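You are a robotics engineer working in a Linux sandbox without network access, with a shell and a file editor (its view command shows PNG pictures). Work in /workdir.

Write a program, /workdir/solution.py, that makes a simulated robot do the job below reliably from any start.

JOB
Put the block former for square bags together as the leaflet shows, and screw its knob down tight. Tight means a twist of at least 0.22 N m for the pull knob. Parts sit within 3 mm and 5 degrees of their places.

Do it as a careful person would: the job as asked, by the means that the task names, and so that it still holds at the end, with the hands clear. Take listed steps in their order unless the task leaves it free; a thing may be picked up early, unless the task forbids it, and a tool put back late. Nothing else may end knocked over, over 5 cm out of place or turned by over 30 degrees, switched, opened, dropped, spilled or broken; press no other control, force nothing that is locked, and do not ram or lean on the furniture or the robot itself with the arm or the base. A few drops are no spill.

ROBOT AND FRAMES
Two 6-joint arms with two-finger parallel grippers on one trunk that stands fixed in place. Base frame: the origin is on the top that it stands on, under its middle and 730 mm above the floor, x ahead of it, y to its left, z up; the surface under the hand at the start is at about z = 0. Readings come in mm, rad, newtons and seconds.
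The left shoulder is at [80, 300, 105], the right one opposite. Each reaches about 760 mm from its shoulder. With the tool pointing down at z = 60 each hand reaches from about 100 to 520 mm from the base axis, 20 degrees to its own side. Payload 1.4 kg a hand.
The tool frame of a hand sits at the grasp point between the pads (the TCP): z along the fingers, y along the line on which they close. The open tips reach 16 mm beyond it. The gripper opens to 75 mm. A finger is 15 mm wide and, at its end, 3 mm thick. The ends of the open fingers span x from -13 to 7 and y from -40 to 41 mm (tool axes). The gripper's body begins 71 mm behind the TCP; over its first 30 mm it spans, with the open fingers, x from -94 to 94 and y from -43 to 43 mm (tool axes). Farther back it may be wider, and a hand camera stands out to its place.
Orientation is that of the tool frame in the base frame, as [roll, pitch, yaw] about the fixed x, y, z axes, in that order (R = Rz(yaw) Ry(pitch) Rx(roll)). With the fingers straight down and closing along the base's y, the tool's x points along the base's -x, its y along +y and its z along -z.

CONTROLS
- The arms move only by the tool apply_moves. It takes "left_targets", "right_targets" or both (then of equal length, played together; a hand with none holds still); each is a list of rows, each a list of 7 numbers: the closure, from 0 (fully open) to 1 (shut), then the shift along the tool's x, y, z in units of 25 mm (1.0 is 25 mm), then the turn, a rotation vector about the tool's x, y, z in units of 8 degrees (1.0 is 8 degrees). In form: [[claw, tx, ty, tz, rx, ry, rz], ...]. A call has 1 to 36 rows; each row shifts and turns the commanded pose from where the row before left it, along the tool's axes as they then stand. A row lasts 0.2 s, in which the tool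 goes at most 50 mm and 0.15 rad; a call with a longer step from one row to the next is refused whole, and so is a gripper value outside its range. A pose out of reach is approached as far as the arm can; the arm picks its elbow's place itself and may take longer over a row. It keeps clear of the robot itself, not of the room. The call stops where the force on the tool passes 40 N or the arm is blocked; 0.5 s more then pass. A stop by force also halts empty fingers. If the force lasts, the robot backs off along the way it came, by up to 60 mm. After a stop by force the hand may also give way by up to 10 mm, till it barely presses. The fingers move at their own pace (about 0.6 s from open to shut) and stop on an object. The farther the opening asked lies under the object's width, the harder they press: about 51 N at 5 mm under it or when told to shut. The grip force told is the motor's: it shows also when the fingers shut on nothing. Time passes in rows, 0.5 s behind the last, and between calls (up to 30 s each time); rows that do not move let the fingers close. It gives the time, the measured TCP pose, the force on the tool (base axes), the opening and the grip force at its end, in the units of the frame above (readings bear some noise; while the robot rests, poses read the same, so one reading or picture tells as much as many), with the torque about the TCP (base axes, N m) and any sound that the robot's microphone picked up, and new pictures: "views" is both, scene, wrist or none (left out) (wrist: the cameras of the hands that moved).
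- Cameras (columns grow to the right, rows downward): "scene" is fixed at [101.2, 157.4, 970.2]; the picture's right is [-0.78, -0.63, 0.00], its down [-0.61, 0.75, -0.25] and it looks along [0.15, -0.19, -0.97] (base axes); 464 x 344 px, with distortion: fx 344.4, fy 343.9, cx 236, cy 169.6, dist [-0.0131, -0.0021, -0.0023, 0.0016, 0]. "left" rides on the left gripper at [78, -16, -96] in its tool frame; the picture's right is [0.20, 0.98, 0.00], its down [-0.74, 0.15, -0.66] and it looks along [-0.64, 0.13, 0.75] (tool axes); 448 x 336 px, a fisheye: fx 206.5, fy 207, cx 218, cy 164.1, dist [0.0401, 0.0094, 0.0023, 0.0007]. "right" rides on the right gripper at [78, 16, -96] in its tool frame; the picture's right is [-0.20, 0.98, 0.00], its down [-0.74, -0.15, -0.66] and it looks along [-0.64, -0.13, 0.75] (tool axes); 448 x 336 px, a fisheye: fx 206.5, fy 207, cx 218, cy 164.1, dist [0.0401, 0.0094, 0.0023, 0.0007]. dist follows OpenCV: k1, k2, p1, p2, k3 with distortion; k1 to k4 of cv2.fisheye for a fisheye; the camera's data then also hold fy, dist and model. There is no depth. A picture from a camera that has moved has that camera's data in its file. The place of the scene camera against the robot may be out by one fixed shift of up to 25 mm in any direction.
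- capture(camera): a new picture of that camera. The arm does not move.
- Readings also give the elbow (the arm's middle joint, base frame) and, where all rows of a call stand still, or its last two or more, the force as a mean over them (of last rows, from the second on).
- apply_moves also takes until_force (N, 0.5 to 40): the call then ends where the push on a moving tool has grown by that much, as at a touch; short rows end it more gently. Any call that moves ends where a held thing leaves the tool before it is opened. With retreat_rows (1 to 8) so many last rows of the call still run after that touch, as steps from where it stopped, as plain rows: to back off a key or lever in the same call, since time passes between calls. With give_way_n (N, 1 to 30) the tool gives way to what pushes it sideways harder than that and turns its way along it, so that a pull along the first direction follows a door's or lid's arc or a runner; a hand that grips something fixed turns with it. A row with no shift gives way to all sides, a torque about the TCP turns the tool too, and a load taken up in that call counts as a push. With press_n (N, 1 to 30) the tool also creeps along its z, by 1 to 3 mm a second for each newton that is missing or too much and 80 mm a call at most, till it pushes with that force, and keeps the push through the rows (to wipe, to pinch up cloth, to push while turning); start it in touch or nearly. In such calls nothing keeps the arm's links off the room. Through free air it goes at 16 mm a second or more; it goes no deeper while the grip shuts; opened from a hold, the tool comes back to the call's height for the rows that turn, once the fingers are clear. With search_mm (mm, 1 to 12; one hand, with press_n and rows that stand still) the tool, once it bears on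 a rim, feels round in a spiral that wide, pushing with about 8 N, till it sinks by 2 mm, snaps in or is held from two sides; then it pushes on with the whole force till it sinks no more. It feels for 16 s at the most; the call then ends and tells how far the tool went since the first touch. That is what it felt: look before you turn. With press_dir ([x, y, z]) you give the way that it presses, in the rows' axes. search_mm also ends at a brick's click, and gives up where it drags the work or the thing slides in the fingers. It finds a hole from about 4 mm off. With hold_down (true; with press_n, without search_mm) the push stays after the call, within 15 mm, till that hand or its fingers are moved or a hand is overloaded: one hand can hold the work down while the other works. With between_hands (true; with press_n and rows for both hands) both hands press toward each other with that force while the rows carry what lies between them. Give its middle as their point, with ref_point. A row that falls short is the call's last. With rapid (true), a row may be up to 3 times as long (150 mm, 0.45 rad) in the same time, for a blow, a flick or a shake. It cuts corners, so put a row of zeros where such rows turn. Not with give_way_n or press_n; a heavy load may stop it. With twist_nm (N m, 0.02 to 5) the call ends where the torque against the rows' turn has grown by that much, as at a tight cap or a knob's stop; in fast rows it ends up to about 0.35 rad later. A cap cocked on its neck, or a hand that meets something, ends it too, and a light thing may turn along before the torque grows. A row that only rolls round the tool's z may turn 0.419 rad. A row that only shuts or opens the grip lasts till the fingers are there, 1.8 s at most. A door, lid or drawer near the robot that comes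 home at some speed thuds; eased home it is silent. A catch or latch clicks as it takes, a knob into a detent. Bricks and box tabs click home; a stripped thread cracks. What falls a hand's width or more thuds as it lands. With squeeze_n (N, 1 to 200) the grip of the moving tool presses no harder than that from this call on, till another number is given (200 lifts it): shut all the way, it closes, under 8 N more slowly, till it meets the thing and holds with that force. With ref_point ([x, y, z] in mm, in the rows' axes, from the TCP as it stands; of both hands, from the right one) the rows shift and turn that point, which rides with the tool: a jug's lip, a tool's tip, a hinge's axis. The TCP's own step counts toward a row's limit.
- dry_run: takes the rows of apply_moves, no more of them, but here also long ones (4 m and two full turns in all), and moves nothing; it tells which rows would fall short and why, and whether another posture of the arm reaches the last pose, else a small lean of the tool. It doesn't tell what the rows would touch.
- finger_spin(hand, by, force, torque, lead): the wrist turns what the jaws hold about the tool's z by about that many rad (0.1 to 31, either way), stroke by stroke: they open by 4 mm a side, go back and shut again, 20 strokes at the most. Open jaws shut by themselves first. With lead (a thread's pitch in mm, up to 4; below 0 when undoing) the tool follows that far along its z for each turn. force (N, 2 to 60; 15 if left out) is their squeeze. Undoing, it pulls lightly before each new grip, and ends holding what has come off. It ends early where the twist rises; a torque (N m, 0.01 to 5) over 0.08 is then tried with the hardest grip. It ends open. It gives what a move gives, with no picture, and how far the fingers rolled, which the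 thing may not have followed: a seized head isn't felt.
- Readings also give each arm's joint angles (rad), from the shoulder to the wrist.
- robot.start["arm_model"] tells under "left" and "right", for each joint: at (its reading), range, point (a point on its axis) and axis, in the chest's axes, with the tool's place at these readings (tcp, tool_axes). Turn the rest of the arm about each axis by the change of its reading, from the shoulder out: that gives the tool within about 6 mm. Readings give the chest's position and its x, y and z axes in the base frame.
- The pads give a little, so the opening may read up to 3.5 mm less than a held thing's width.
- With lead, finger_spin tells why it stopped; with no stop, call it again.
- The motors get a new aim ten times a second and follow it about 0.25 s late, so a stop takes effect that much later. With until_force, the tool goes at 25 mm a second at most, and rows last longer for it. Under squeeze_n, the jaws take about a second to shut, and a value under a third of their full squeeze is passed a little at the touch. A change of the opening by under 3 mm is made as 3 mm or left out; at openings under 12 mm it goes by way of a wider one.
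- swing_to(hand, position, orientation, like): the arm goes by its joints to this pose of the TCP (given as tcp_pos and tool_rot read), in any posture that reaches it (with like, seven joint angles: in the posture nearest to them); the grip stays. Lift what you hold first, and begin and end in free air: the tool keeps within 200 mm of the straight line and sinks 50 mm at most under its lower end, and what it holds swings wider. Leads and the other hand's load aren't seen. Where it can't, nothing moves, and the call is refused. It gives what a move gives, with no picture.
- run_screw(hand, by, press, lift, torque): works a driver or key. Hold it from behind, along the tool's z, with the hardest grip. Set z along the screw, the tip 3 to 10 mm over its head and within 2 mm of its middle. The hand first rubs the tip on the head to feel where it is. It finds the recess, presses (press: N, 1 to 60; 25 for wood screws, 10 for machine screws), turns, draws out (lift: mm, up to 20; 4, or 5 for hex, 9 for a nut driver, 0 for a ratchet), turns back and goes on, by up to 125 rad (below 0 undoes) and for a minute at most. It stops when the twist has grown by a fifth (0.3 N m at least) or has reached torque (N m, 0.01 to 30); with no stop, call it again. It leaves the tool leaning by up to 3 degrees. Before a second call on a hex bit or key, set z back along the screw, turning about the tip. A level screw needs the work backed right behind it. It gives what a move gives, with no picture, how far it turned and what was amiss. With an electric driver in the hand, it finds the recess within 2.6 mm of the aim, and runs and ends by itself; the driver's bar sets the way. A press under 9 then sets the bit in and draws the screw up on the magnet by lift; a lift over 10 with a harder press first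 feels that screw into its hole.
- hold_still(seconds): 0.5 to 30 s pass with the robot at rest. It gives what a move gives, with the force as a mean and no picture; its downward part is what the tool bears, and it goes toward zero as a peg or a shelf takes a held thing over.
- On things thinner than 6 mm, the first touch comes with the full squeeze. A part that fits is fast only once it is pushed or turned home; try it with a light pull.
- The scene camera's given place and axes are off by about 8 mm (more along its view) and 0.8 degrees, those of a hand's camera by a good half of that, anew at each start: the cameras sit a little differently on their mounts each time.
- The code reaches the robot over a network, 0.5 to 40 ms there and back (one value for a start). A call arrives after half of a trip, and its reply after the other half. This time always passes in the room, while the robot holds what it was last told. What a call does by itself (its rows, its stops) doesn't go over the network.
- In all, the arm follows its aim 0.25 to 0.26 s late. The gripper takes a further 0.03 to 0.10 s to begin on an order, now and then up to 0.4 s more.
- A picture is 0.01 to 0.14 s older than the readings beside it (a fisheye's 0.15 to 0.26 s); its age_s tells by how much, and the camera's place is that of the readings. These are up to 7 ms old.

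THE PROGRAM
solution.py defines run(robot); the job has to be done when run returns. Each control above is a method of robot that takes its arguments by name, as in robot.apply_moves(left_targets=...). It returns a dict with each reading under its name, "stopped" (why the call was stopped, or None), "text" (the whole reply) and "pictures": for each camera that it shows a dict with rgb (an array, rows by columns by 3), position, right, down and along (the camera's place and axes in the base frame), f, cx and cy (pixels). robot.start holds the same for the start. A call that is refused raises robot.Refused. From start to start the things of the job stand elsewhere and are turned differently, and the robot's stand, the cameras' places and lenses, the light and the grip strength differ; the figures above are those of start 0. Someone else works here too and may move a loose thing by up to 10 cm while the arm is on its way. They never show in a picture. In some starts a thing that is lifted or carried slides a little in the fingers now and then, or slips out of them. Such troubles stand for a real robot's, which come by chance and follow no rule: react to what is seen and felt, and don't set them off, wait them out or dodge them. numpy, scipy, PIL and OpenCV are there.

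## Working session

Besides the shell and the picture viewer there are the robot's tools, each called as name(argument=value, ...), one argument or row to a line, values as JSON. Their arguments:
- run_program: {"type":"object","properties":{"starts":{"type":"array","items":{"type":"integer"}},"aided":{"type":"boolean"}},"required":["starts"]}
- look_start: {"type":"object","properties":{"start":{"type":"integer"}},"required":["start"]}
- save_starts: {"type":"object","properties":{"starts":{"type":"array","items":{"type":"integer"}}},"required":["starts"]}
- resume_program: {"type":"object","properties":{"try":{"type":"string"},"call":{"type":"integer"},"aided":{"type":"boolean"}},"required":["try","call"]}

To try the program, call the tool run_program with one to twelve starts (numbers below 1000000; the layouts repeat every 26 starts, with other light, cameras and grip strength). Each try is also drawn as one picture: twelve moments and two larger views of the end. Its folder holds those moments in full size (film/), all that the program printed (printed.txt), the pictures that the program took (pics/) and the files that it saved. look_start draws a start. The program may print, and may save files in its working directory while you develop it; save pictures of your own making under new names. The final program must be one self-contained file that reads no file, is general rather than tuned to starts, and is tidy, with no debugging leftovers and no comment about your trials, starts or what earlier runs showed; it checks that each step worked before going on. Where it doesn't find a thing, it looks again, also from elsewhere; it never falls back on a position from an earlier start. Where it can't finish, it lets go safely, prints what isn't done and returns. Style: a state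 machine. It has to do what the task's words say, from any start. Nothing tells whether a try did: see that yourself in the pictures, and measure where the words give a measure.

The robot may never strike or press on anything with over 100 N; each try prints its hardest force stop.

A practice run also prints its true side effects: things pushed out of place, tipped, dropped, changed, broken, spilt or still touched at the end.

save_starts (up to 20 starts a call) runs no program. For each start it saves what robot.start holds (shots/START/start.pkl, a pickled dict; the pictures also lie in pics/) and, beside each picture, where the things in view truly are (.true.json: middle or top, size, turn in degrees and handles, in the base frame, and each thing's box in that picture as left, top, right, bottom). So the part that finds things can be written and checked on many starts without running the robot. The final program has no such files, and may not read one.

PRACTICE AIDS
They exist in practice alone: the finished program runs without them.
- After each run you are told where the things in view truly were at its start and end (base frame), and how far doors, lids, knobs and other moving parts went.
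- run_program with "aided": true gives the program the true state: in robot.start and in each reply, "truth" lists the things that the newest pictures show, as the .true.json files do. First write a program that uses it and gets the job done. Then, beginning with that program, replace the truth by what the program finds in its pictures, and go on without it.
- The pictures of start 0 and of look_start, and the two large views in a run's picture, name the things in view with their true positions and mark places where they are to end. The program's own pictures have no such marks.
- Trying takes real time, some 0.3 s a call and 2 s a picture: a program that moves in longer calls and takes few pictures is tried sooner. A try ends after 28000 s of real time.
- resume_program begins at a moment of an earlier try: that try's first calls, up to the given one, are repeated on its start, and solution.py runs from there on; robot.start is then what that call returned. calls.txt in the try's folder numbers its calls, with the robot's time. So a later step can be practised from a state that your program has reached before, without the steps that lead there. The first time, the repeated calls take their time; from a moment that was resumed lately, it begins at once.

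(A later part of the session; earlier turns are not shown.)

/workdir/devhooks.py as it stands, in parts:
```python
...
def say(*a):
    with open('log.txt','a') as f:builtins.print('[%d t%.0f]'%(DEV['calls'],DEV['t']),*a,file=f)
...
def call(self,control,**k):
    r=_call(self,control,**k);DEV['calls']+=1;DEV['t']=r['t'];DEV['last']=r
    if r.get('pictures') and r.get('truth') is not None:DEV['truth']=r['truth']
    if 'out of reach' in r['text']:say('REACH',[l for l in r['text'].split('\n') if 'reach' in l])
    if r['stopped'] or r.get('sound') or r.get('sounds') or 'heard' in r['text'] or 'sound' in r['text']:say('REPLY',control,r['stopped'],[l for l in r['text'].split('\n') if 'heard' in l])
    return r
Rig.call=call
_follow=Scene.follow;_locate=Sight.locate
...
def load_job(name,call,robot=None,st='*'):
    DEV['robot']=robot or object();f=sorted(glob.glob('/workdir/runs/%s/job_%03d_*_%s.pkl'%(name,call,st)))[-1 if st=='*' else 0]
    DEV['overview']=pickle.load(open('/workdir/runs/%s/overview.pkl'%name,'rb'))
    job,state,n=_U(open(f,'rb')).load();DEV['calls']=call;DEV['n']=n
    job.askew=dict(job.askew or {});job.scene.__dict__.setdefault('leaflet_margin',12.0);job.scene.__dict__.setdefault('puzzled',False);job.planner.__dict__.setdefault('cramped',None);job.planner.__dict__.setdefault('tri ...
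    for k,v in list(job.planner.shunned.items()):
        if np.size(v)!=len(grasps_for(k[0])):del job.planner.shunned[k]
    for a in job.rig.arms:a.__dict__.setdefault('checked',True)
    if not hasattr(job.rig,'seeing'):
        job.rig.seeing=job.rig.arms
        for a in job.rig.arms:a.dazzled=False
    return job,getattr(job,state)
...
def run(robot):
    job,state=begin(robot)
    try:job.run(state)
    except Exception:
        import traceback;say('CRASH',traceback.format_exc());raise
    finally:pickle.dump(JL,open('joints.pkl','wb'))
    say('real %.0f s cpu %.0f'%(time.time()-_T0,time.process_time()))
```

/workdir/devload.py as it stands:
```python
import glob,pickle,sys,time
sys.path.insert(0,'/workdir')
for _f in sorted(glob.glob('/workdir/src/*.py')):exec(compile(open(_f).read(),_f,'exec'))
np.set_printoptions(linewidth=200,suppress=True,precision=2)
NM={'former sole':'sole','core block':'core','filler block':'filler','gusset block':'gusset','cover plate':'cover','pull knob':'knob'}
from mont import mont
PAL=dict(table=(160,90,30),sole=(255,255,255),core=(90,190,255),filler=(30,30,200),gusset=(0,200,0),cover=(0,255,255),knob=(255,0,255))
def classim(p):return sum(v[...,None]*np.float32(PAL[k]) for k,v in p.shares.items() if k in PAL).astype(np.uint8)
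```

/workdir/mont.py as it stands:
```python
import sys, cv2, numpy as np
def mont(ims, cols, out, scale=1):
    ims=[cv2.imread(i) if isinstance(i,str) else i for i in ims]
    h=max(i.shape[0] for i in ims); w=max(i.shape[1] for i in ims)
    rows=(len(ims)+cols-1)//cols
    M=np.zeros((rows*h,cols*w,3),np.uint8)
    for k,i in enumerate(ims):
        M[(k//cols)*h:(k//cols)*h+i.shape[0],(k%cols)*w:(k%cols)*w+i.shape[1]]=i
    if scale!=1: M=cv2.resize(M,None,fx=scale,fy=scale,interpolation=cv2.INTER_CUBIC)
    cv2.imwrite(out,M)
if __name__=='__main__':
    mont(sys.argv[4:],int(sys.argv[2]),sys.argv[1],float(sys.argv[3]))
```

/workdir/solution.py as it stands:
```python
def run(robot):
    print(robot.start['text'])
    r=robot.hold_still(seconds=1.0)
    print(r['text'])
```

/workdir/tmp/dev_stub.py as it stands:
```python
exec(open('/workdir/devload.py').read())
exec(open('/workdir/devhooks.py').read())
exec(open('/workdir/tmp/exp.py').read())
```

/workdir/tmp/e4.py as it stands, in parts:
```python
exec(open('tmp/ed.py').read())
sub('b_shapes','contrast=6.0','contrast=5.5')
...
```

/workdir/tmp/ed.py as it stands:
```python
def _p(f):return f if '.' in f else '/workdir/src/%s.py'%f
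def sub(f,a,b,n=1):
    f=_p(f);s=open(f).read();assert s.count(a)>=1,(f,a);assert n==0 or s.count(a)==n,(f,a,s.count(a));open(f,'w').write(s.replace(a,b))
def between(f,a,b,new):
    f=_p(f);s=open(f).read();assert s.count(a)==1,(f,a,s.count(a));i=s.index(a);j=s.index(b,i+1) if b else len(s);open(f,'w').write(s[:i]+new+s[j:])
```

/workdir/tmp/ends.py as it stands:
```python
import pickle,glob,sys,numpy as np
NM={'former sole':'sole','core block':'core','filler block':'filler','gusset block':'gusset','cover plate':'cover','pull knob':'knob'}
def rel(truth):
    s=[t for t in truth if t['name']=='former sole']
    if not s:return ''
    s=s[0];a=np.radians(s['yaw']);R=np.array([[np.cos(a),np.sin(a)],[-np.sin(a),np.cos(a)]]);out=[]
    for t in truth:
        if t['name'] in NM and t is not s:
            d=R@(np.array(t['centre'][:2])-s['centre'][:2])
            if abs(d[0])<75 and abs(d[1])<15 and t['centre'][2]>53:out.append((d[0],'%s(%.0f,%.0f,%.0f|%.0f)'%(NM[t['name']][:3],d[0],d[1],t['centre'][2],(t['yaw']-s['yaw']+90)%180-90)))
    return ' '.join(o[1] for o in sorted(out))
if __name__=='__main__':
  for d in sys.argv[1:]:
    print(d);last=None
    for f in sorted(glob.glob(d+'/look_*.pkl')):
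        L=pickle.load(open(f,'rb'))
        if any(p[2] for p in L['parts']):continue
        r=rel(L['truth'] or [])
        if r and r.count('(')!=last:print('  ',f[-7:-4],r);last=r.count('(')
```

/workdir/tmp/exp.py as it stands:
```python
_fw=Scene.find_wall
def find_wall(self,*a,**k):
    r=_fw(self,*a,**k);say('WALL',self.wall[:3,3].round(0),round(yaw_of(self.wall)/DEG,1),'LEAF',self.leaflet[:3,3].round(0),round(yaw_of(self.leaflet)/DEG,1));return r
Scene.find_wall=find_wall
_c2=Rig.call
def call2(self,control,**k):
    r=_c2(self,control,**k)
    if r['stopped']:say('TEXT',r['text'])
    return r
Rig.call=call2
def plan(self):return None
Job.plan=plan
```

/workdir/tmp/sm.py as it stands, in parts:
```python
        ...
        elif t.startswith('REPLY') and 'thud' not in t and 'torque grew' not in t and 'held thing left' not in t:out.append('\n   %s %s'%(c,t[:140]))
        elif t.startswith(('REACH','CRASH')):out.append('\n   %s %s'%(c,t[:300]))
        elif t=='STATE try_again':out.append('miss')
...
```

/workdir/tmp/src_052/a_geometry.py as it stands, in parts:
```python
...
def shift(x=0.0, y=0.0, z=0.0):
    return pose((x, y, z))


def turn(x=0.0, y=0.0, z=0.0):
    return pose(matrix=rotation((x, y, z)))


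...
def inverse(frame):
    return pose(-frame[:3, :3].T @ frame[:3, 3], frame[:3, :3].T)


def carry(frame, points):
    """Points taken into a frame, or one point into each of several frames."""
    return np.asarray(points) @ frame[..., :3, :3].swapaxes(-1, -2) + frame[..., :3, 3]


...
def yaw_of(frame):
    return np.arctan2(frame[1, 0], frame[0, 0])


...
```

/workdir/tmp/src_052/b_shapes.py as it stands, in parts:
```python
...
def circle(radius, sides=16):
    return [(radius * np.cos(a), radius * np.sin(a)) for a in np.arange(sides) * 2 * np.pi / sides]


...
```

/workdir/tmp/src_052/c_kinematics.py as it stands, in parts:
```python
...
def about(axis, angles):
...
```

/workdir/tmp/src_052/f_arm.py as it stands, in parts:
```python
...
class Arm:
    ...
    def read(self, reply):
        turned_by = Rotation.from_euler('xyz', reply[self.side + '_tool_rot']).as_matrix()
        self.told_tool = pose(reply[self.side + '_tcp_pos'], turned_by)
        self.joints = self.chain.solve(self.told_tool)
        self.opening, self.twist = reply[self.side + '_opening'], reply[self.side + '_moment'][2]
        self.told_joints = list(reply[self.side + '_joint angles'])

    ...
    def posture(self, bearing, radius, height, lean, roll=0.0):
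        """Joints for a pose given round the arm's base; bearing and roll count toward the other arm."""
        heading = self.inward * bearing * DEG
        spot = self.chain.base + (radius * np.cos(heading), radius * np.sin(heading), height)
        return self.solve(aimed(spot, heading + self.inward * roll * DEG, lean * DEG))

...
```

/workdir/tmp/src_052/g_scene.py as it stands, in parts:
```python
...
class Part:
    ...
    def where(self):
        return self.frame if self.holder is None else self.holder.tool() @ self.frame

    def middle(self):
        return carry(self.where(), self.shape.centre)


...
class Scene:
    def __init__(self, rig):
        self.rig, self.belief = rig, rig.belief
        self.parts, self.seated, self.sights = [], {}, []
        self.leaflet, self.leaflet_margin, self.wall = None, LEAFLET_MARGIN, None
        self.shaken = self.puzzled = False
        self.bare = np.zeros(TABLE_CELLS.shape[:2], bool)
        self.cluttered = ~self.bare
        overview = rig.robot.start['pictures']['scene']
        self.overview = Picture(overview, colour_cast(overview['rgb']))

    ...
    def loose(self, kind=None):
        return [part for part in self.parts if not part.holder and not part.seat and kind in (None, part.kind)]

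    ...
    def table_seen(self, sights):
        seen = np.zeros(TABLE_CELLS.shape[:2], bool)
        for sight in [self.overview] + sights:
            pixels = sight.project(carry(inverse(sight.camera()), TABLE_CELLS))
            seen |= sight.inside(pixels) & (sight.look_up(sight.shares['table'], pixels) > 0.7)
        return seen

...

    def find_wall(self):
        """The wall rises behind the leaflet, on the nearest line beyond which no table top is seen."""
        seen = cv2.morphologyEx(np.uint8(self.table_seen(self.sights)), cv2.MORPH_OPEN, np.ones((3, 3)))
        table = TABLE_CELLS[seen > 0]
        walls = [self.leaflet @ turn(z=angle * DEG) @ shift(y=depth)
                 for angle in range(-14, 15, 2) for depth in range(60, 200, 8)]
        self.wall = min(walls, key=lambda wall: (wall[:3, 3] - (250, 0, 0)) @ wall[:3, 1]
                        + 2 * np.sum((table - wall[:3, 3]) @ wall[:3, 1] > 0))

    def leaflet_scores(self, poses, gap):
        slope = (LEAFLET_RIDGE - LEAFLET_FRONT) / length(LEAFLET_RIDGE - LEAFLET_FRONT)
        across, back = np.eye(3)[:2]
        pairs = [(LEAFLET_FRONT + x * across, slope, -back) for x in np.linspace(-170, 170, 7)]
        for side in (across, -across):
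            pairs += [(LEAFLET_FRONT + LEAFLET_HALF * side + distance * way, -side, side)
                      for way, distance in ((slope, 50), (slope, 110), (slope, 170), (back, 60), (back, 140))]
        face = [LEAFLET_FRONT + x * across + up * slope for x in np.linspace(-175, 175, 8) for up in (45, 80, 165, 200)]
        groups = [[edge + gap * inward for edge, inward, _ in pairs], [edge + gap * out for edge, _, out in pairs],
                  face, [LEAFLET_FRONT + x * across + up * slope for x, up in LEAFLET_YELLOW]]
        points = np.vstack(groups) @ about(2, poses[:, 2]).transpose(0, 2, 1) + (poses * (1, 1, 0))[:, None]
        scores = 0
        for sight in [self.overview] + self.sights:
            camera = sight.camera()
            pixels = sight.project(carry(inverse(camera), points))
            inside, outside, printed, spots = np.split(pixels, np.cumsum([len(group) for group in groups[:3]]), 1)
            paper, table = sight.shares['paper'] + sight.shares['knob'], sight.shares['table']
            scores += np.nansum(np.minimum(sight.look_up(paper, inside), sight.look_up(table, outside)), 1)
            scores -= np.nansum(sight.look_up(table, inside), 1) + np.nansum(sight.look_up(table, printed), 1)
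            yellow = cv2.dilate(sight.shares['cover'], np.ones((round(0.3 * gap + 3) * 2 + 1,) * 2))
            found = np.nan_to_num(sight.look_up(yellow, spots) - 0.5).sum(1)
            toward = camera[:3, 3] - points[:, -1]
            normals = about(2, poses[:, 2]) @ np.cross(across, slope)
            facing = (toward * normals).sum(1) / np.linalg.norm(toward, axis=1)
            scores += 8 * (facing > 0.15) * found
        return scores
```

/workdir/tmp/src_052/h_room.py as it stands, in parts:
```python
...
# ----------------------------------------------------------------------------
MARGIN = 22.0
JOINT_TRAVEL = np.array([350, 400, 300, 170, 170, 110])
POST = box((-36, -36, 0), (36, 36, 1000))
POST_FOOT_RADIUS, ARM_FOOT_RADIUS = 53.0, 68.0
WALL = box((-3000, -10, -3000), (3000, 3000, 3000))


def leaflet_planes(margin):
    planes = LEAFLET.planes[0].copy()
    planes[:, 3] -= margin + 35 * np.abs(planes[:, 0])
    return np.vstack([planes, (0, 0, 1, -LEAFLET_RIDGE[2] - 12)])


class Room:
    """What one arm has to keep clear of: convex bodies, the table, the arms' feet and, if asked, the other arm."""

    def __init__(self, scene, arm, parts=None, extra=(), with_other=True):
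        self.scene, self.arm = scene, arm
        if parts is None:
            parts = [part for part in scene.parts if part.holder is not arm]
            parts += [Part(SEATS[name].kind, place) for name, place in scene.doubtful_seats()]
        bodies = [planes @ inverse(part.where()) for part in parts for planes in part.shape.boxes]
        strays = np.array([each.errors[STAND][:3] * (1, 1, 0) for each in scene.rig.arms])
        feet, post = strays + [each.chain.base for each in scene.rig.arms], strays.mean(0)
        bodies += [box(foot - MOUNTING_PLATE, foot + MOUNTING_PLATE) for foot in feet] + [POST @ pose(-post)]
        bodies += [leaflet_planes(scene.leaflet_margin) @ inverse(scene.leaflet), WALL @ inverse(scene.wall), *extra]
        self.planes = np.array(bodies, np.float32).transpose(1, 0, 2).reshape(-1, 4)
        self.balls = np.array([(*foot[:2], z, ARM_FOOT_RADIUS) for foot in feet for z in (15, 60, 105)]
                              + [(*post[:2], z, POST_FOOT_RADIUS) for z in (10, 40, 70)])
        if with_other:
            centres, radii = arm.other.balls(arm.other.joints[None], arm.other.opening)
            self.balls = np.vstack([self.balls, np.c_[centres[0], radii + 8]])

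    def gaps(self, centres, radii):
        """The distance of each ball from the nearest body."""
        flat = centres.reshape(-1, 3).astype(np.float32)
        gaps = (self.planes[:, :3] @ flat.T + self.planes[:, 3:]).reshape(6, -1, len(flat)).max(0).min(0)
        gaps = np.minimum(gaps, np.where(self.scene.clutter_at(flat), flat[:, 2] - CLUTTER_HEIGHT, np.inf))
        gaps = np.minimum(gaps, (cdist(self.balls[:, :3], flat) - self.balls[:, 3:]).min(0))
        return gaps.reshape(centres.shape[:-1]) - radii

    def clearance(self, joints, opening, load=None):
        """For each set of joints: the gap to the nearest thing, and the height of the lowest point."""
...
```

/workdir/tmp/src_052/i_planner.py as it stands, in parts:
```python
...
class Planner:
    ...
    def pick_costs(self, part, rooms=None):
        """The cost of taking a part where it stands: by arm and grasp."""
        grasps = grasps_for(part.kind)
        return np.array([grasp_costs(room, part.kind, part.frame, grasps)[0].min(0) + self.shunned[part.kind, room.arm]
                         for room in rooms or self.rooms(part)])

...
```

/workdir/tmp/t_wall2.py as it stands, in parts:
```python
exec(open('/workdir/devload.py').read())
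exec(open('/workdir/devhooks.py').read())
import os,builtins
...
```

```bash
cd /workdir && python3 - <<'E'
exec(open('tmp/ed.py').read())
sub('g_scene','self.leaflet, self.leaflet_margin, self.wall = None, LEAFLET_MARGIN, None','self.leaflet, self.leaflet_margin, self.walls = None, LEAFLET_MARGIN, []')
between('g_scene','    def find_wall(self):','    def leaflet_scores','''    def find_wall(self):
        """The wall rises behind the leaflet: to each side of it, on the nearest line beyond which no table is seen."""
        seen = cv2.morphologyEx(np.uint8(self.table_seen(self.sights)), cv2.MORPH_OPEN, np.ones((3, 3)))
        lines = np.array([self.leaflet @ turn(z=angle * DEG) @ shift(y=depth)
                          for angle in range(-14, 15, 2) for depth in range(60, 200, 8)])
        points = np.vstack([carry(self.leaflet, [(-350, 0, 0), (350, 0, 0)]), TABLE_CELLS[seen > 0]])
        beyond = np.array([carry(inverse(line), points)[:, 1] for line in lines])
        self.walls = lines[(2 * (beyond[:, 2:] > 0).sum(1, keepdims=True) - beyond[:, :2]).argmin(0)]

''')
sub('h_room','''        bodies += [leaflet_planes(scene.leaflet_margin) @ inverse(scene.leaflet), WALL @ inverse(scene.wall), *extra]
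''','''        bodies += [leaflet_planes(scene.leaflet_margin) @ inverse(scene.leaflet), *extra]
        bodies += [WALL @ inverse(wall) for wall in scene.walls]
''')
sub('/workdir/devhooks.py',"job.askew=dict(job.askew or {});","job.askew=dict(job.askew or {});job.scene.__dict__.setdefault('walls',[job.scene.__dict__.get('wall')]);")
sub('/workdir/devhooks.py',"    if 'out of reach' in r['text']:say","""    for l in r['text'].split('\\n'):
        if l and not l.startswith(('t:','left_','right_','chest ','stops so far','stopped in')) and 'joints allow a turn' not in l:say('NOTE',l[:200])
    if 'out of reach' in r['text']:say""")
E
cat > tmp/t_wall3.py <<'E'
exec(open('/workdir/devload.py').read())
exec(open('/workdir/devhooks.py').read())
import os,builtins,re
os.chdir('/workdir/tmp');P=builtins.print
tiles=[]
for d in sorted(glob.glob('/workdir/runs/04[67]_start*')+glob.glob('/workdir/runs/050_start*')+['/workdir/runs/054_start220'],key=lambda d:int(d.split('start')[1])%26):
    f=sorted(glob.glob(d+'/job_*_plan.pkl'))[0];name=d.split('/')[-1];s=int(name.split('start')[1])
    job,_=load_job(name,int(f.split('job_')[1][:3]),st='plan');sc=job.scene;old=sc.wall
    sc.table_seen=lambda sights:sc.bare
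    sc.find_wall()
    yaw=round(yaw_of(sc.leaflet)/DEG/45)*45*DEG;n=np.array([-np.sin(yaw),np.cos(yaw),0]);t=np.array([np.cos(yaw),np.sin(yaw),0])
    cells=TABLE_CELLS[cv2.morphologyEx(np.uint8(sc.bare),cv2.MORPH_OPEN,np.ones((3,3)))>0];edge=np.sort(cells@n)[-25]
    line=edge*n+np.arange(-900,900,20)[:,None]*t
    line=line[np.min([np.linalg.norm(line-a.chain.base,axis=1) for a in job.rig.arms],0)<680]
    def err(ws):
        e=np.min([-carry(inverse(w),line)[:,1] for w in ws],0) if len(line) else np.zeros(1);return '%4.0f..%3.0f'%(e.min(),e.max())
    P(s%26,s,'edge %.0f at %.0f'%(edge,yaw/DEG),'leaf %.0f'%(yaw_of(sc.leaflet)/DEG),'old',err([old]),'new',err(sc.walls),[round(yaw_of(w)/DEG) for w in sc.walls])
E
OMP_NUM_THREADS=1 python3 tmp/t_wall3.py
```

```text
0 156 edge 800 at -90 leaf -92 old    0..  0 new    0..  0 [-84, -90]
1 157 edge 780 at -90 leaf -89 old    0..  0 new    0..  0 [-89, -91]
2 158 edge 820 at -90 leaf -85 old    0..  0 new    0..  0 [-89, -91]
3 159 edge 780 at -90 leaf -93 old    0..  0 new    0..  0 [-83, -89]
4 160 edge 629 at -45 leaf -43 old    4.. 39 new    8.. 12 [-45, -57]
5 161 edge 537 at -135 leaf -137 old   -2.. 32 new   -2.. 32 [-127, -133]
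5 187 edge 544 at -135 leaf -139 old  -16.. 33 new  -16.. 33 [-127, -133]
6 162 edge 790 at -90 leaf -91 old    0..  0 new    0..  0 [-89, -91]
6 188 edge 790 at -90 leaf -89 old    0..  0 new    0..  0 [-89, -91]
7 163 edge 780 at -90 leaf -89 old    0..  0 new    0..  0 [-89, -91]
7 189 edge 790 at -90 leaf -87 old    0..  0 new    0..  0 [-89, -89]
8 164 edge 790 at -90 leaf -91 old    0..  0 new    0..  0 [-89, -91]
8 190 edge 800 at -90 leaf -91 old    0..  0 new    0..  0 [-89, -91]
9 165 edge 790 at -90 leaf -96 old    0..  0 new    0..  0 [-90, -90]
9 191 edge 780 at -90 leaf -97 old    0..  0 new    0..  0 [-89, -91]
11 167 edge 810 at -90 leaf -87 old    0..  0 new    0..  0 [-89, -89]
11 193 edge 810 at -90 leaf -89 old    0..  0 new    0..  0 [-87, -89]
12 168 edge 530 at -135 leaf -131 old    1.. 10 new    1.. 10 [-117, -135]
12 194 edge 530 at -135 leaf -131 old   -1..  7 new   -1..  7 [-117, -135]
12 220 edge 523 at -135 leaf -133 old  -40..166 new  -46.. 70 [-119, -131]
13 169 edge 820 at -90 leaf -92 old    0..  0 new    0..  0 [-86, -88]
13 195 edge 810 at -90 leaf -92 old    0..  0 new    0..  0 [-84, -88]
14 170 edge 651 at -135 leaf -135 old   -3.. 39 new   -3.. 15 [-133, -135]
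14 196 edge 622 at -135 leaf -136 old   -3.. 17 new   -3.. 17 [-132, -136]
15 171 edge 760 at -90 leaf -88 old    0..  0 new    0..  0 [-86, -88]
15 197 edge 750 at -90 leaf -87 old    0..  0 new    0..  0 [-85, -89]
16 172 edge 636 at -135 leaf -134 old   -0.. 28 new   -0.. 28 [-120, -134]
16 198 edge 636 at -135 leaf -134 old    1.. 28 new    1.. 28 [-120, -134]
17 173 edge 580 at -135 leaf -140 old    1.. 23 new   -1.. 17 [-126, -136]
17 199 edge 580 at -135 leaf -140 old    1.. 21 new   -3.. 18 [-126, -136]
18 174 edge 780 at -90 leaf -95 old    0..  0 new    0..  0 [-89, -89]
20 150 edge 740 at -90 leaf -95 old    0..  0 new    0..  0 [-87, -89]
21 151 edge 780 at -90 leaf -89 old    0..  0 new    0..  0 [-89, -89]
22 152 edge 800 at -90 leaf -92 old    0..  0 new    0..  0 [-88, -90]
23 153 edge 780 at -90 leaf -95 old    0..  0 new    0..  0 [-85, -91]
24 154 edge 629 at -45 leaf -39 old    5..  8 new   -0..  8 [-45, -53]
25 155 edge 470 at -180 leaf -179 old    5.. 18 new  -25.. 16 [-165, 179]
```

```bash
cd /workdir && python3 - <<'E'
exec(open('tmp/ed.py').read())
between('g_scene','    def find_wall(self):','    def leaflet_scores','''    def find_wall(self):
        """The wall rises behind the leaflet: for each arm, on the nearest line beyond which no table top is seen."""
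        seen = cv2.morphologyEx(np.uint8(self.table_seen(self.sights)), cv2.MORPH_OPEN, np.ones((3, 3)))
        lines = np.array([self.leaflet @ turn(z=angle * DEG) @ shift(y=depth)
                          for angle in range(-14, 15, 2) for depth in range(60, 200, 8)])
        points = np.vstack([arm.chain.base for arm in self.rig.arms] + [TABLE_CELLS[seen > 0]])
        beyond = np.array([carry(inverse(line), points)[:, 1] for line in lines])
        self.walls = lines[(2 * (beyond[:, 2:] > 0).sum(1, keepdims=True) - beyond[:, :2]).argmin(0)]

''')
E
OMP_NUM_THREADS=1 python3 tmp/t_wall3.py | grep -v "at -90"
```

```text
4 160 edge 629 at -45 leaf -43 old    4.. 39 new  -67.. 17 [-39, -49]
5 161 edge 537 at -135 leaf -137 old   -2.. 32 new   -2.. 32 [-133, -133]
5 187 edge 544 at -135 leaf -139 old  -16.. 33 new  -16..  9 [-133, -137]
12 168 edge 530 at -135 leaf -131 old    1.. 10 new  -13.. 10 [-131, -135]
12 194 edge 530 at -135 leaf -131 old   -1..  7 new  -22..  7 [-129, -135]
12 220 edge 523 at -135 leaf -133 old  -40..166 new  -49.. 20 [-121, -137]
14 170 edge 651 at -135 leaf -135 old   -3.. 39 new   -3.. 15 [-133, -135]
14 196 edge 622 at -135 leaf -136 old   -3.. 17 new   -3.. 17 [-136, -136]
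16 172 edge 636 at -135 leaf -134 old   -0.. 28 new   -0.. 12 [-134, -136]
16 198 edge 636 at -135 leaf -134 old    1.. 28 new  -15.. 13 [-134, -138]
17 173 edge 580 at -135 leaf -140 old    1.. 23 new  -25.. 10 [-134, -138]
17 199 edge 580 at -135 leaf -140 old    1.. 21 new  -27.. 15 [-134, -138]
24 154 edge 629 at -45 leaf -39 old    5..  8 new  -72..  8 [-39, -45]
25 155 edge 470 at -180 leaf -179 old    5.. 18 new -132.. 96 [169, 171]
```

```bash
cd /workdir && python3 - <<'E'
exec(open('tmp/ed.py').read())
between('g_scene','    def find_wall(self):','    def leaflet_scores','''    def find_wall(self):
        """The wall rises behind the leaflet, where the table top ends: one plane for each way that it may run."""
        seen = cv2.morphologyEx(np.uint8(self.table_seen(self.sights)), cv2.MORPH_OPEN, np.ones((3, 3)))
        normals = about(2, yaw_of(self.leaflet) + np.arange(-14, 15, 2) * DEG)[..., 1]
        depths = normals @ self.leaflet[:3, 3] + np.arange(60, 200, 4)[:, None]
        beyond = (TABLE_CELLS[seen > 0] @ normals.T > depths[:, None]).sum(1)
        self.wall = np.c_[-normals, np.diag(depths[(depths + 2 * beyond).argmin(0)])]

''')
sub('g_scene','self.leaflet, self.leaflet_margin, self.walls = None, LEAFLET_MARGIN, []','self.leaflet, self.leaflet_margin, self.wall = None, LEAFLET_MARGIN, None')
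sub('h_room','''        bodies += [WALL @ inverse(wall) for wall in scene.walls]
''','')
sub('h_room','''WALL = box((-3000, -10, -3000), (3000, 3000, 3000))
''','')
sub('h_room','''        gaps = np.minimum(gaps, np.where(self.scene.clutter_at''','''        gaps = np.minimum(gaps, (self.scene.wall[:, :3] @ flat.T + self.scene.wall[:, 3:]).min(0) - WALL_DOUBT)
        gaps = np.minimum(gaps, np.where(self.scene.clutter_at''')
sub('h_room','MARGIN = 22.0\n','MARGIN, WALL_DOUBT = 22.0, 6.0\n')
sub('h_room','''convex bodies, the table, the arms' feet and, if asked, the other arm.''','''convex bodies, table and wall, the arms' feet and maybe the other arm.''')
sub('/workdir/devhooks.py',"job.scene.__dict__.setdefault('walls',[job.scene.__dict__.get('wall')]);","")
sub('/workdir/devhooks.py',"    for k,v in list(job.planner.shunned.items()):","""    w=job.scene.wall
    if w is not None and w.shape==(4,4):job.scene.wall=np.r_[-w[:3,1],w[:3,1]@w[:3,3]][None]
    for k,v in list(job.planner.shunned.items()):""")
s=open('tmp/t_wall3.py').read()
s=s.replace("e=np.min([-carry(inverse(w),line)[:,1] for w in ws],0) if","e=(ws[:,:3]@line.T+ws[:,3:]).min(0) if").replace("err([old])","err(old)").replace("err(sc.walls),[round(yaw_of(w)/DEG) for w in sc.walls]","err(sc.wall)").replace("<680]","<760]")
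open('tmp/t_wall3.py','w').write(s)
E
OMP_NUM_THREADS=1 python3 tmp/t_wall3.py
```

```text
0 156 edge 800 at -90 leaf -92 old   -6.. 27 new  -57.. 11
1 157 edge 780 at -90 leaf -89 old    1.. 12 new  -78..  8
2 158 edge 820 at -90 leaf -85 old    0..  0 new    0..  0
3 159 edge 780 at -90 leaf -93 old   -1.. 13 new -148..  5
4 160 edge 629 at -45 leaf -43 old    1.. 42 new -281..  5
5 161 edge 537 at -135 leaf -137 old   -5.. 34 new -295..  4
5 187 edge 544 at -135 leaf -139 old  -19.. 36 new -336.. -8
6 162 edge 790 at -90 leaf -91 old    1.. 25 new  -61.. 10
6 188 edge 790 at -90 leaf -89 old   -2.. 21 new  -73..  9
7 163 edge 780 at -90 leaf -89 old    4.. 17 new  -93..  9
7 189 edge 790 at -90 leaf -87 old   -6.. 16 new -105..  9
8 164 edge 790 at -90 leaf -91 old    7.. 20 new  -59.. 12
8 190 edge 800 at -90 leaf -91 old   -6..  5 new  -54.. 15
9 165 edge 790 at -90 leaf -96 old    1..  1 new  -39..  1
9 191 edge 780 at -90 leaf -97 old    9.. 24 new  -48.. 17
11 167 edge 810 at -90 leaf -87 old  -15..  4 new  -80.. -9
11 193 edge 810 at -90 leaf -89 old   -8..  3 new  -81.. -9
12 168 edge 530 at -135 leaf -131 old    1.. 10 new -152..  4
12 194 edge 530 at -135 leaf -131 old   -2..  8 new -156..  1
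12 220 edge 523 at -135 leaf -133 old  -60..183 new -227..  0
13 169 edge 820 at -90 leaf -92 old    0..  0 new    0..  0
13 195 edge 810 at -90 leaf -92 old  -19.. 10 new  -46..  0
14 170 edge 651 at -135 leaf -135 old   -6.. 42 new -170..  9
14 196 edge 622 at -135 leaf -136 old   -4.. 19 new -175..  9
15 171 edge 760 at -90 leaf -88 old  -32.. 13 new -111.. -5
15 197 edge 750 at -90 leaf -87 old  -20.. 11 new -121.. -1
16 172 edge 636 at -135 leaf -134 old   -3.. 31 new -179..  4
16 198 edge 636 at -135 leaf -134 old   -1.. 30 new -179..  5
17 173 edge 580 at -135 leaf -140 old   -1.. 25 new -325..  1
17 199 edge 580 at -135 leaf -140 old   -1.. 23 new -329..  7
18 174 edge 780 at -90 leaf -95 old   -5.. 21 new -179..  7
20 150 edge 740 at -90 leaf -95 old  -12.. 16 new -190..  6
21 151 edge 780 at -90 leaf -89 old   -7..  6 new -106..  2
22 152 edge 800 at -90 leaf -92 old   -8.. 24 new  -77..  4
23 153 edge 780 at -90 leaf -95 old    4.. 17 new -108.. 16
24 154 edge 629 at -45 leaf -39 old    4..  9 new -384..  8
25 155 edge 470 at -180 leaf -179 old    4.. 19 new -189.. 11
```

```bash
cd /workdir && cat > tmp/t_wall4.py <<'E'
exec(open('/workdir/devload.py').read())
exec(open('/workdir/devhooks.py').read())
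import os,builtins,re
os.chdir('/workdir/tmp');P=builtins.print
tiles=[]
for d in sorted(glob.glob('/workdir/runs/04[67]_start*')+glob.glob('/workdir/runs/050_start*')+['/workdir/runs/054_start220'],key=lambda d:int(d.split('start')[1])%26):
    f=sorted(glob.glob(d+'/job_*_plan.pkl'))[0];name=d.split('/')[-1];s=int(name.split('start')[1])
    job,_=load_job(name,int(f.split('job_')[1][:3]),st='plan');sc=job.scene;pl=job.planner
    def ev():
        rooms=pl.rooms(empty=True)
        a=np.array([pl.pick_costs(p,rooms).min(1) for p in sc.loose()])
        g=np.array([r.clearance(np.array([r.arm.posture(*q) for q in PARKING]),75)[:,0] for r in rooms])
        return a,g
    a,g=ev()
    sc.table_seen=lambda sights:sc.bare
    sc.find_wall();b,h=ev()
    ch=[(p.kind,p.middle()[:2].round().tolist(),x.round(1).tolist(),y.round(1).tolist()) for p,x,y in zip(sc.loose(),a,b) if not np.allclose(x,y,atol=0.3)]
    P(s%26,s,ch,'' if min(g.min(),h.min())>45 else (g.round().tolist(),h.round().tolist()))
    if s in(161,220,173,154,155,160,150,174):
        S=2
        im=np.zeros((*sc.bare.shape,3),np.uint8);im[sc.bare]=(200,140,60)
        out=(TABLE_CELLS@sc.wall[:,:3].T+sc.wall[:,3]).min(-1)<0;im[...,2][out]=120
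        im=cv2.resize(im,None,fx=S,fy=S,interpolation=cv2.INTER_NEAREST)
        def px(p):return (int((p[1]+805)/10*S),int((p[0]+105)/10*S))
        for p in sc.loose():cv2.circle(im,px(p.middle()),4,(0,255,255),-1)
        for a in job.rig.arms:cv2.circle(im,px(a.chain.base),6,(255,255,255),1)
        tiles.append(im[::-1,::-1])
cv2.imwrite('/workdir/tmp/a.png',np.vstack([np.hstack(tiles[:4]),np.hstack(tiles[4:8])]))
E
OMP_NUM_THREADS=1 python3 tmp/t_wall4.py
```

```text
0 156 [] 
1 157 [] 
2 158 [] 
3 159 [] 
4 160 [] ([[133.0, 143.0, 142.0, 142.0], [146.0, 144.0, 144.0, 144.0]], [[8.0, 56.0, 91.0, 125.0], [146.0, 144.0, 144.0, 144.0]])
5 161 [] ([[144.0, 142.0, 142.0, 142.0], [34.0, 75.0, 97.0, 111.0]], [[144.0, 142.0, 142.0, 142.0], [-81.0, -33.0, 2.0, 37.0]])
5 187 [] ([[144.0, 142.0, 142.0, 142.0], [35.0, 76.0, 97.0, 119.0]], [[144.0, 142.0, 142.0, 142.0], [-101.0, -53.0, -17.0, 18.0]])
6 162 [] 
6 188 [] 
7 163 [] 
7 189 [] 
8 164 [] 
8 190 [] 
9 165 [] 
9 191 [] 
11 167 [] 
11 193 [] 
12 168 [] ([[145.0, 143.0, 142.0, 142.0], [18.0, 60.0, 82.0, 108.0]], [[145.0, 143.0, 142.0, 142.0], [-24.0, 22.0, 52.0, 84.0]])
12 194 [] ([[147.0, 145.0, 144.0, 144.0], [15.0, 57.0, 80.0, 105.0]], [[147.0, 145.0, 144.0, 144.0], [-29.0, 17.0, 47.0, 79.0]])
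12 220 [] ([[145.0, 143.0, 143.0, 143.0], [67.0, 104.0, 119.0, 137.0]], [[145.0, 143.0, 143.0, 143.0], [-70.0, -23.0, 9.0, 42.0]])
13 169 [] 
13 195 [] 
14 170 [] 
14 196 [] 
15 171 [] 
15 197 [] 
16 172 [] 
16 198 [] 
17 173 [] ([[144.0, 142.0, 142.0, 142.0], [74.0, 115.0, 138.0, 131.0]], [[144.0, 142.0, 142.0, 142.0], [-49.0, -1.0, 36.0, 71.0]])
17 199 [] ([[144.0, 142.0, 142.0, 142.0], [73.0, 114.0, 137.0, 137.0]], [[144.0, 142.0, 142.0, 142.0], [-52.0, -3.0, 33.0, 69.0]])
18 174 [] 
20 150 [] 
21 151 [] 
22 152 [] 
23 153 [] 
24 154 [] ([[118.0, 144.0, 144.0, 144.0], [147.0, 145.0, 145.0, 145.0]], [[-55.0, -6.0, 31.0, 67.0], [147.0, 145.0, 145.0, 145.0]])
25 155 [] ([[143.0, 141.0, 141.0, 141.0], [-7.0, 40.0, 42.0, 64.0]], [[143.0, 141.0, 141.0, 141.0], [-13.0, 31.0, 42.0, 56.0]])
```

View /workdir/tmp/a.png

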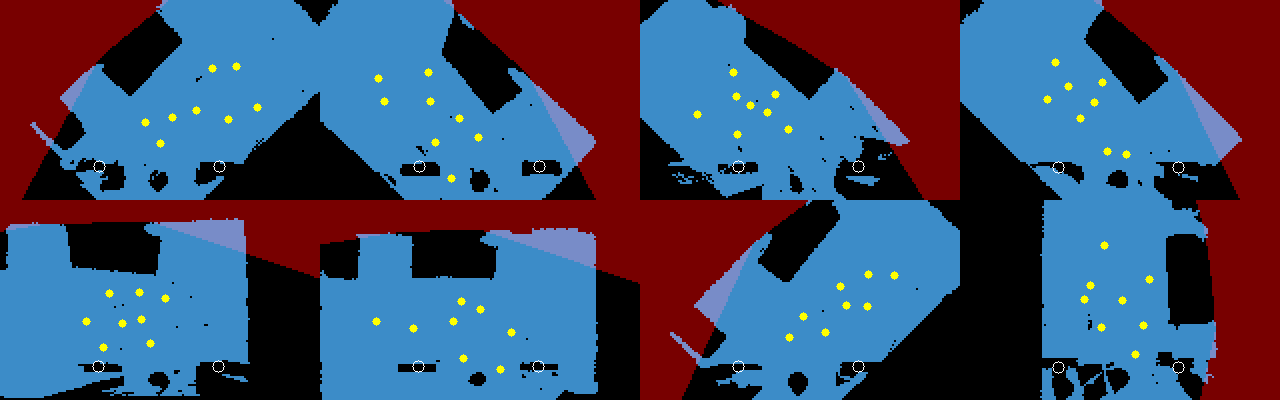

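```bash
cd /workdir && python3 - <<'E'
exec(open('tmp/ed.py').read())
sub('g_scene','np.arange(60, 200, 4)[:, None]','np.arange(60, 500, 4)[:, None]')
E
OMP_NUM_THREADS=1 python3 tmp/t_wall3.py | grep -v "at -90";OMP_NUM_THREADS=1 python3 tmp/t_wall4.py | grep -v '\[\] $'
```

```text
4 160 edge 629 at -45 leaf -43 old    1.. 42 new -217.. 10
5 161 edge 537 at -135 leaf -137 old   -5.. 34 new -167.. 16
5 187 edge 544 at -135 leaf -139 old  -19.. 36 new -184..  7
12 168 edge 530 at -135 leaf -131 old    1.. 10 new -104..  5
12 194 edge 530 at -135 leaf -131 old   -2..  8 new -104..  3
12 220 edge 523 at -135 leaf -133 old  -60..183 new -139..  8
14 170 edge 651 at -135 leaf -135 old   -6.. 42 new  -86.. 10
14 196 edge 622 at -135 leaf -136 old   -4.. 19 new -103..  9
16 172 edge 636 at -135 leaf -134 old   -3.. 31 new  -95.. 11
16 198 edge 636 at -135 leaf -134 old   -1.. 30 new -103..  9
17 173 edge 580 at -135 leaf -140 old   -1.. 25 new -193..  6
17 199 edge 580 at -135 leaf -140 old   -1.. 23 new -193..  9
24 154 edge 629 at -45 leaf -39 old    4..  9 new -260..  8
25 155 edge 470 at -180 leaf -179 old    4.. 19 new -173.. 13
5 161 [] ([[144.0, 142.0, 142.0, 142.0], [34.0, 75.0, 97.0, 111.0]], [[144.0, 142.0, 142.0, 142.0], [34.0, 75.0, 97.0, 111.0]])
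5 187 [] ([[144.0, 142.0, 142.0, 142.0], [35.0, 76.0, 97.0, 119.0]], [[144.0, 142.0, 142.0, 142.0], [33.0, 76.0, 97.0, 119.0]])
12 168 [] ([[145.0, 143.0, 142.0, 142.0], [18.0, 60.0, 82.0, 108.0]], [[145.0, 143.0, 142.0, 142.0], [16.0, 59.0, 82.0, 108.0]])
12 194 [] ([[147.0, 145.0, 144.0, 144.0], [15.0, 57.0, 80.0, 105.0]], [[147.0, 145.0, 144.0, 144.0], [15.0, 57.0, 80.0, 105.0]])
12 220 [] ([[145.0, 143.0, 143.0, 143.0], [67.0, 104.0, 119.0, 137.0]], [[145.0, 143.0, 143.0, 143.0], [12.0, 54.0, 78.0, 104.0]])
25 155 [] ([[143.0, 141.0, 141.0, 141.0], [-7.0, 40.0, 42.0, 64.0]], [[143.0, 141.0, 141.0, 141.0], [-9.0, 40.0, 42.0, 64.0]])
```

View /workdir/tmp/a.png

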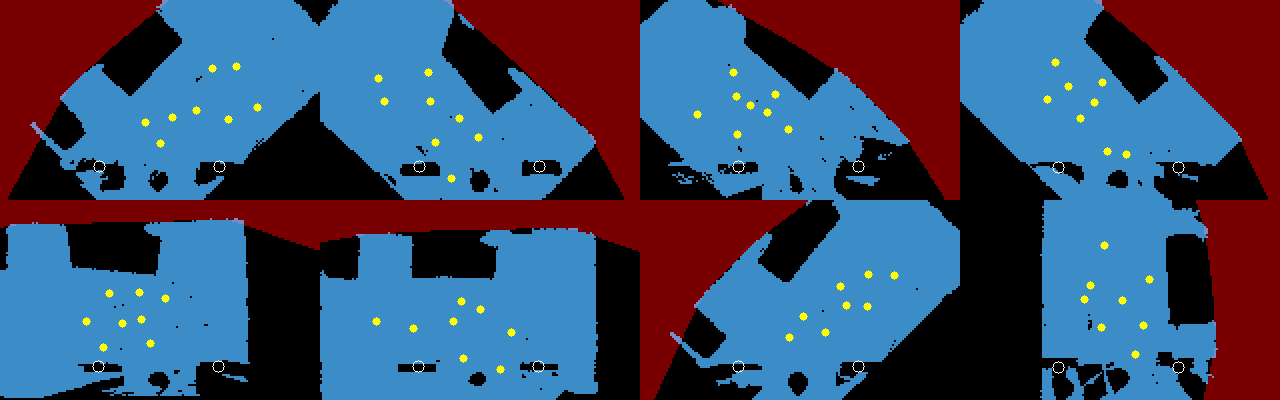

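```bash
cd /workdir && : > tmp/exp.py && cp tmp/dev_stub.py solution.py && python3 - <<'E'
s=open('tmp/sm.py').read()
s=s.replace("elif t.startswith(('REACH','CRASH'))","elif t.startswith(('REACH','CRASH')) or t.startswith('NOTE') and any(w in t for w in('leant','touch','bump','hit','rub','struck'))")
open('tmp/sm.py','w').write(s)
E
```

```text
(no output)
```

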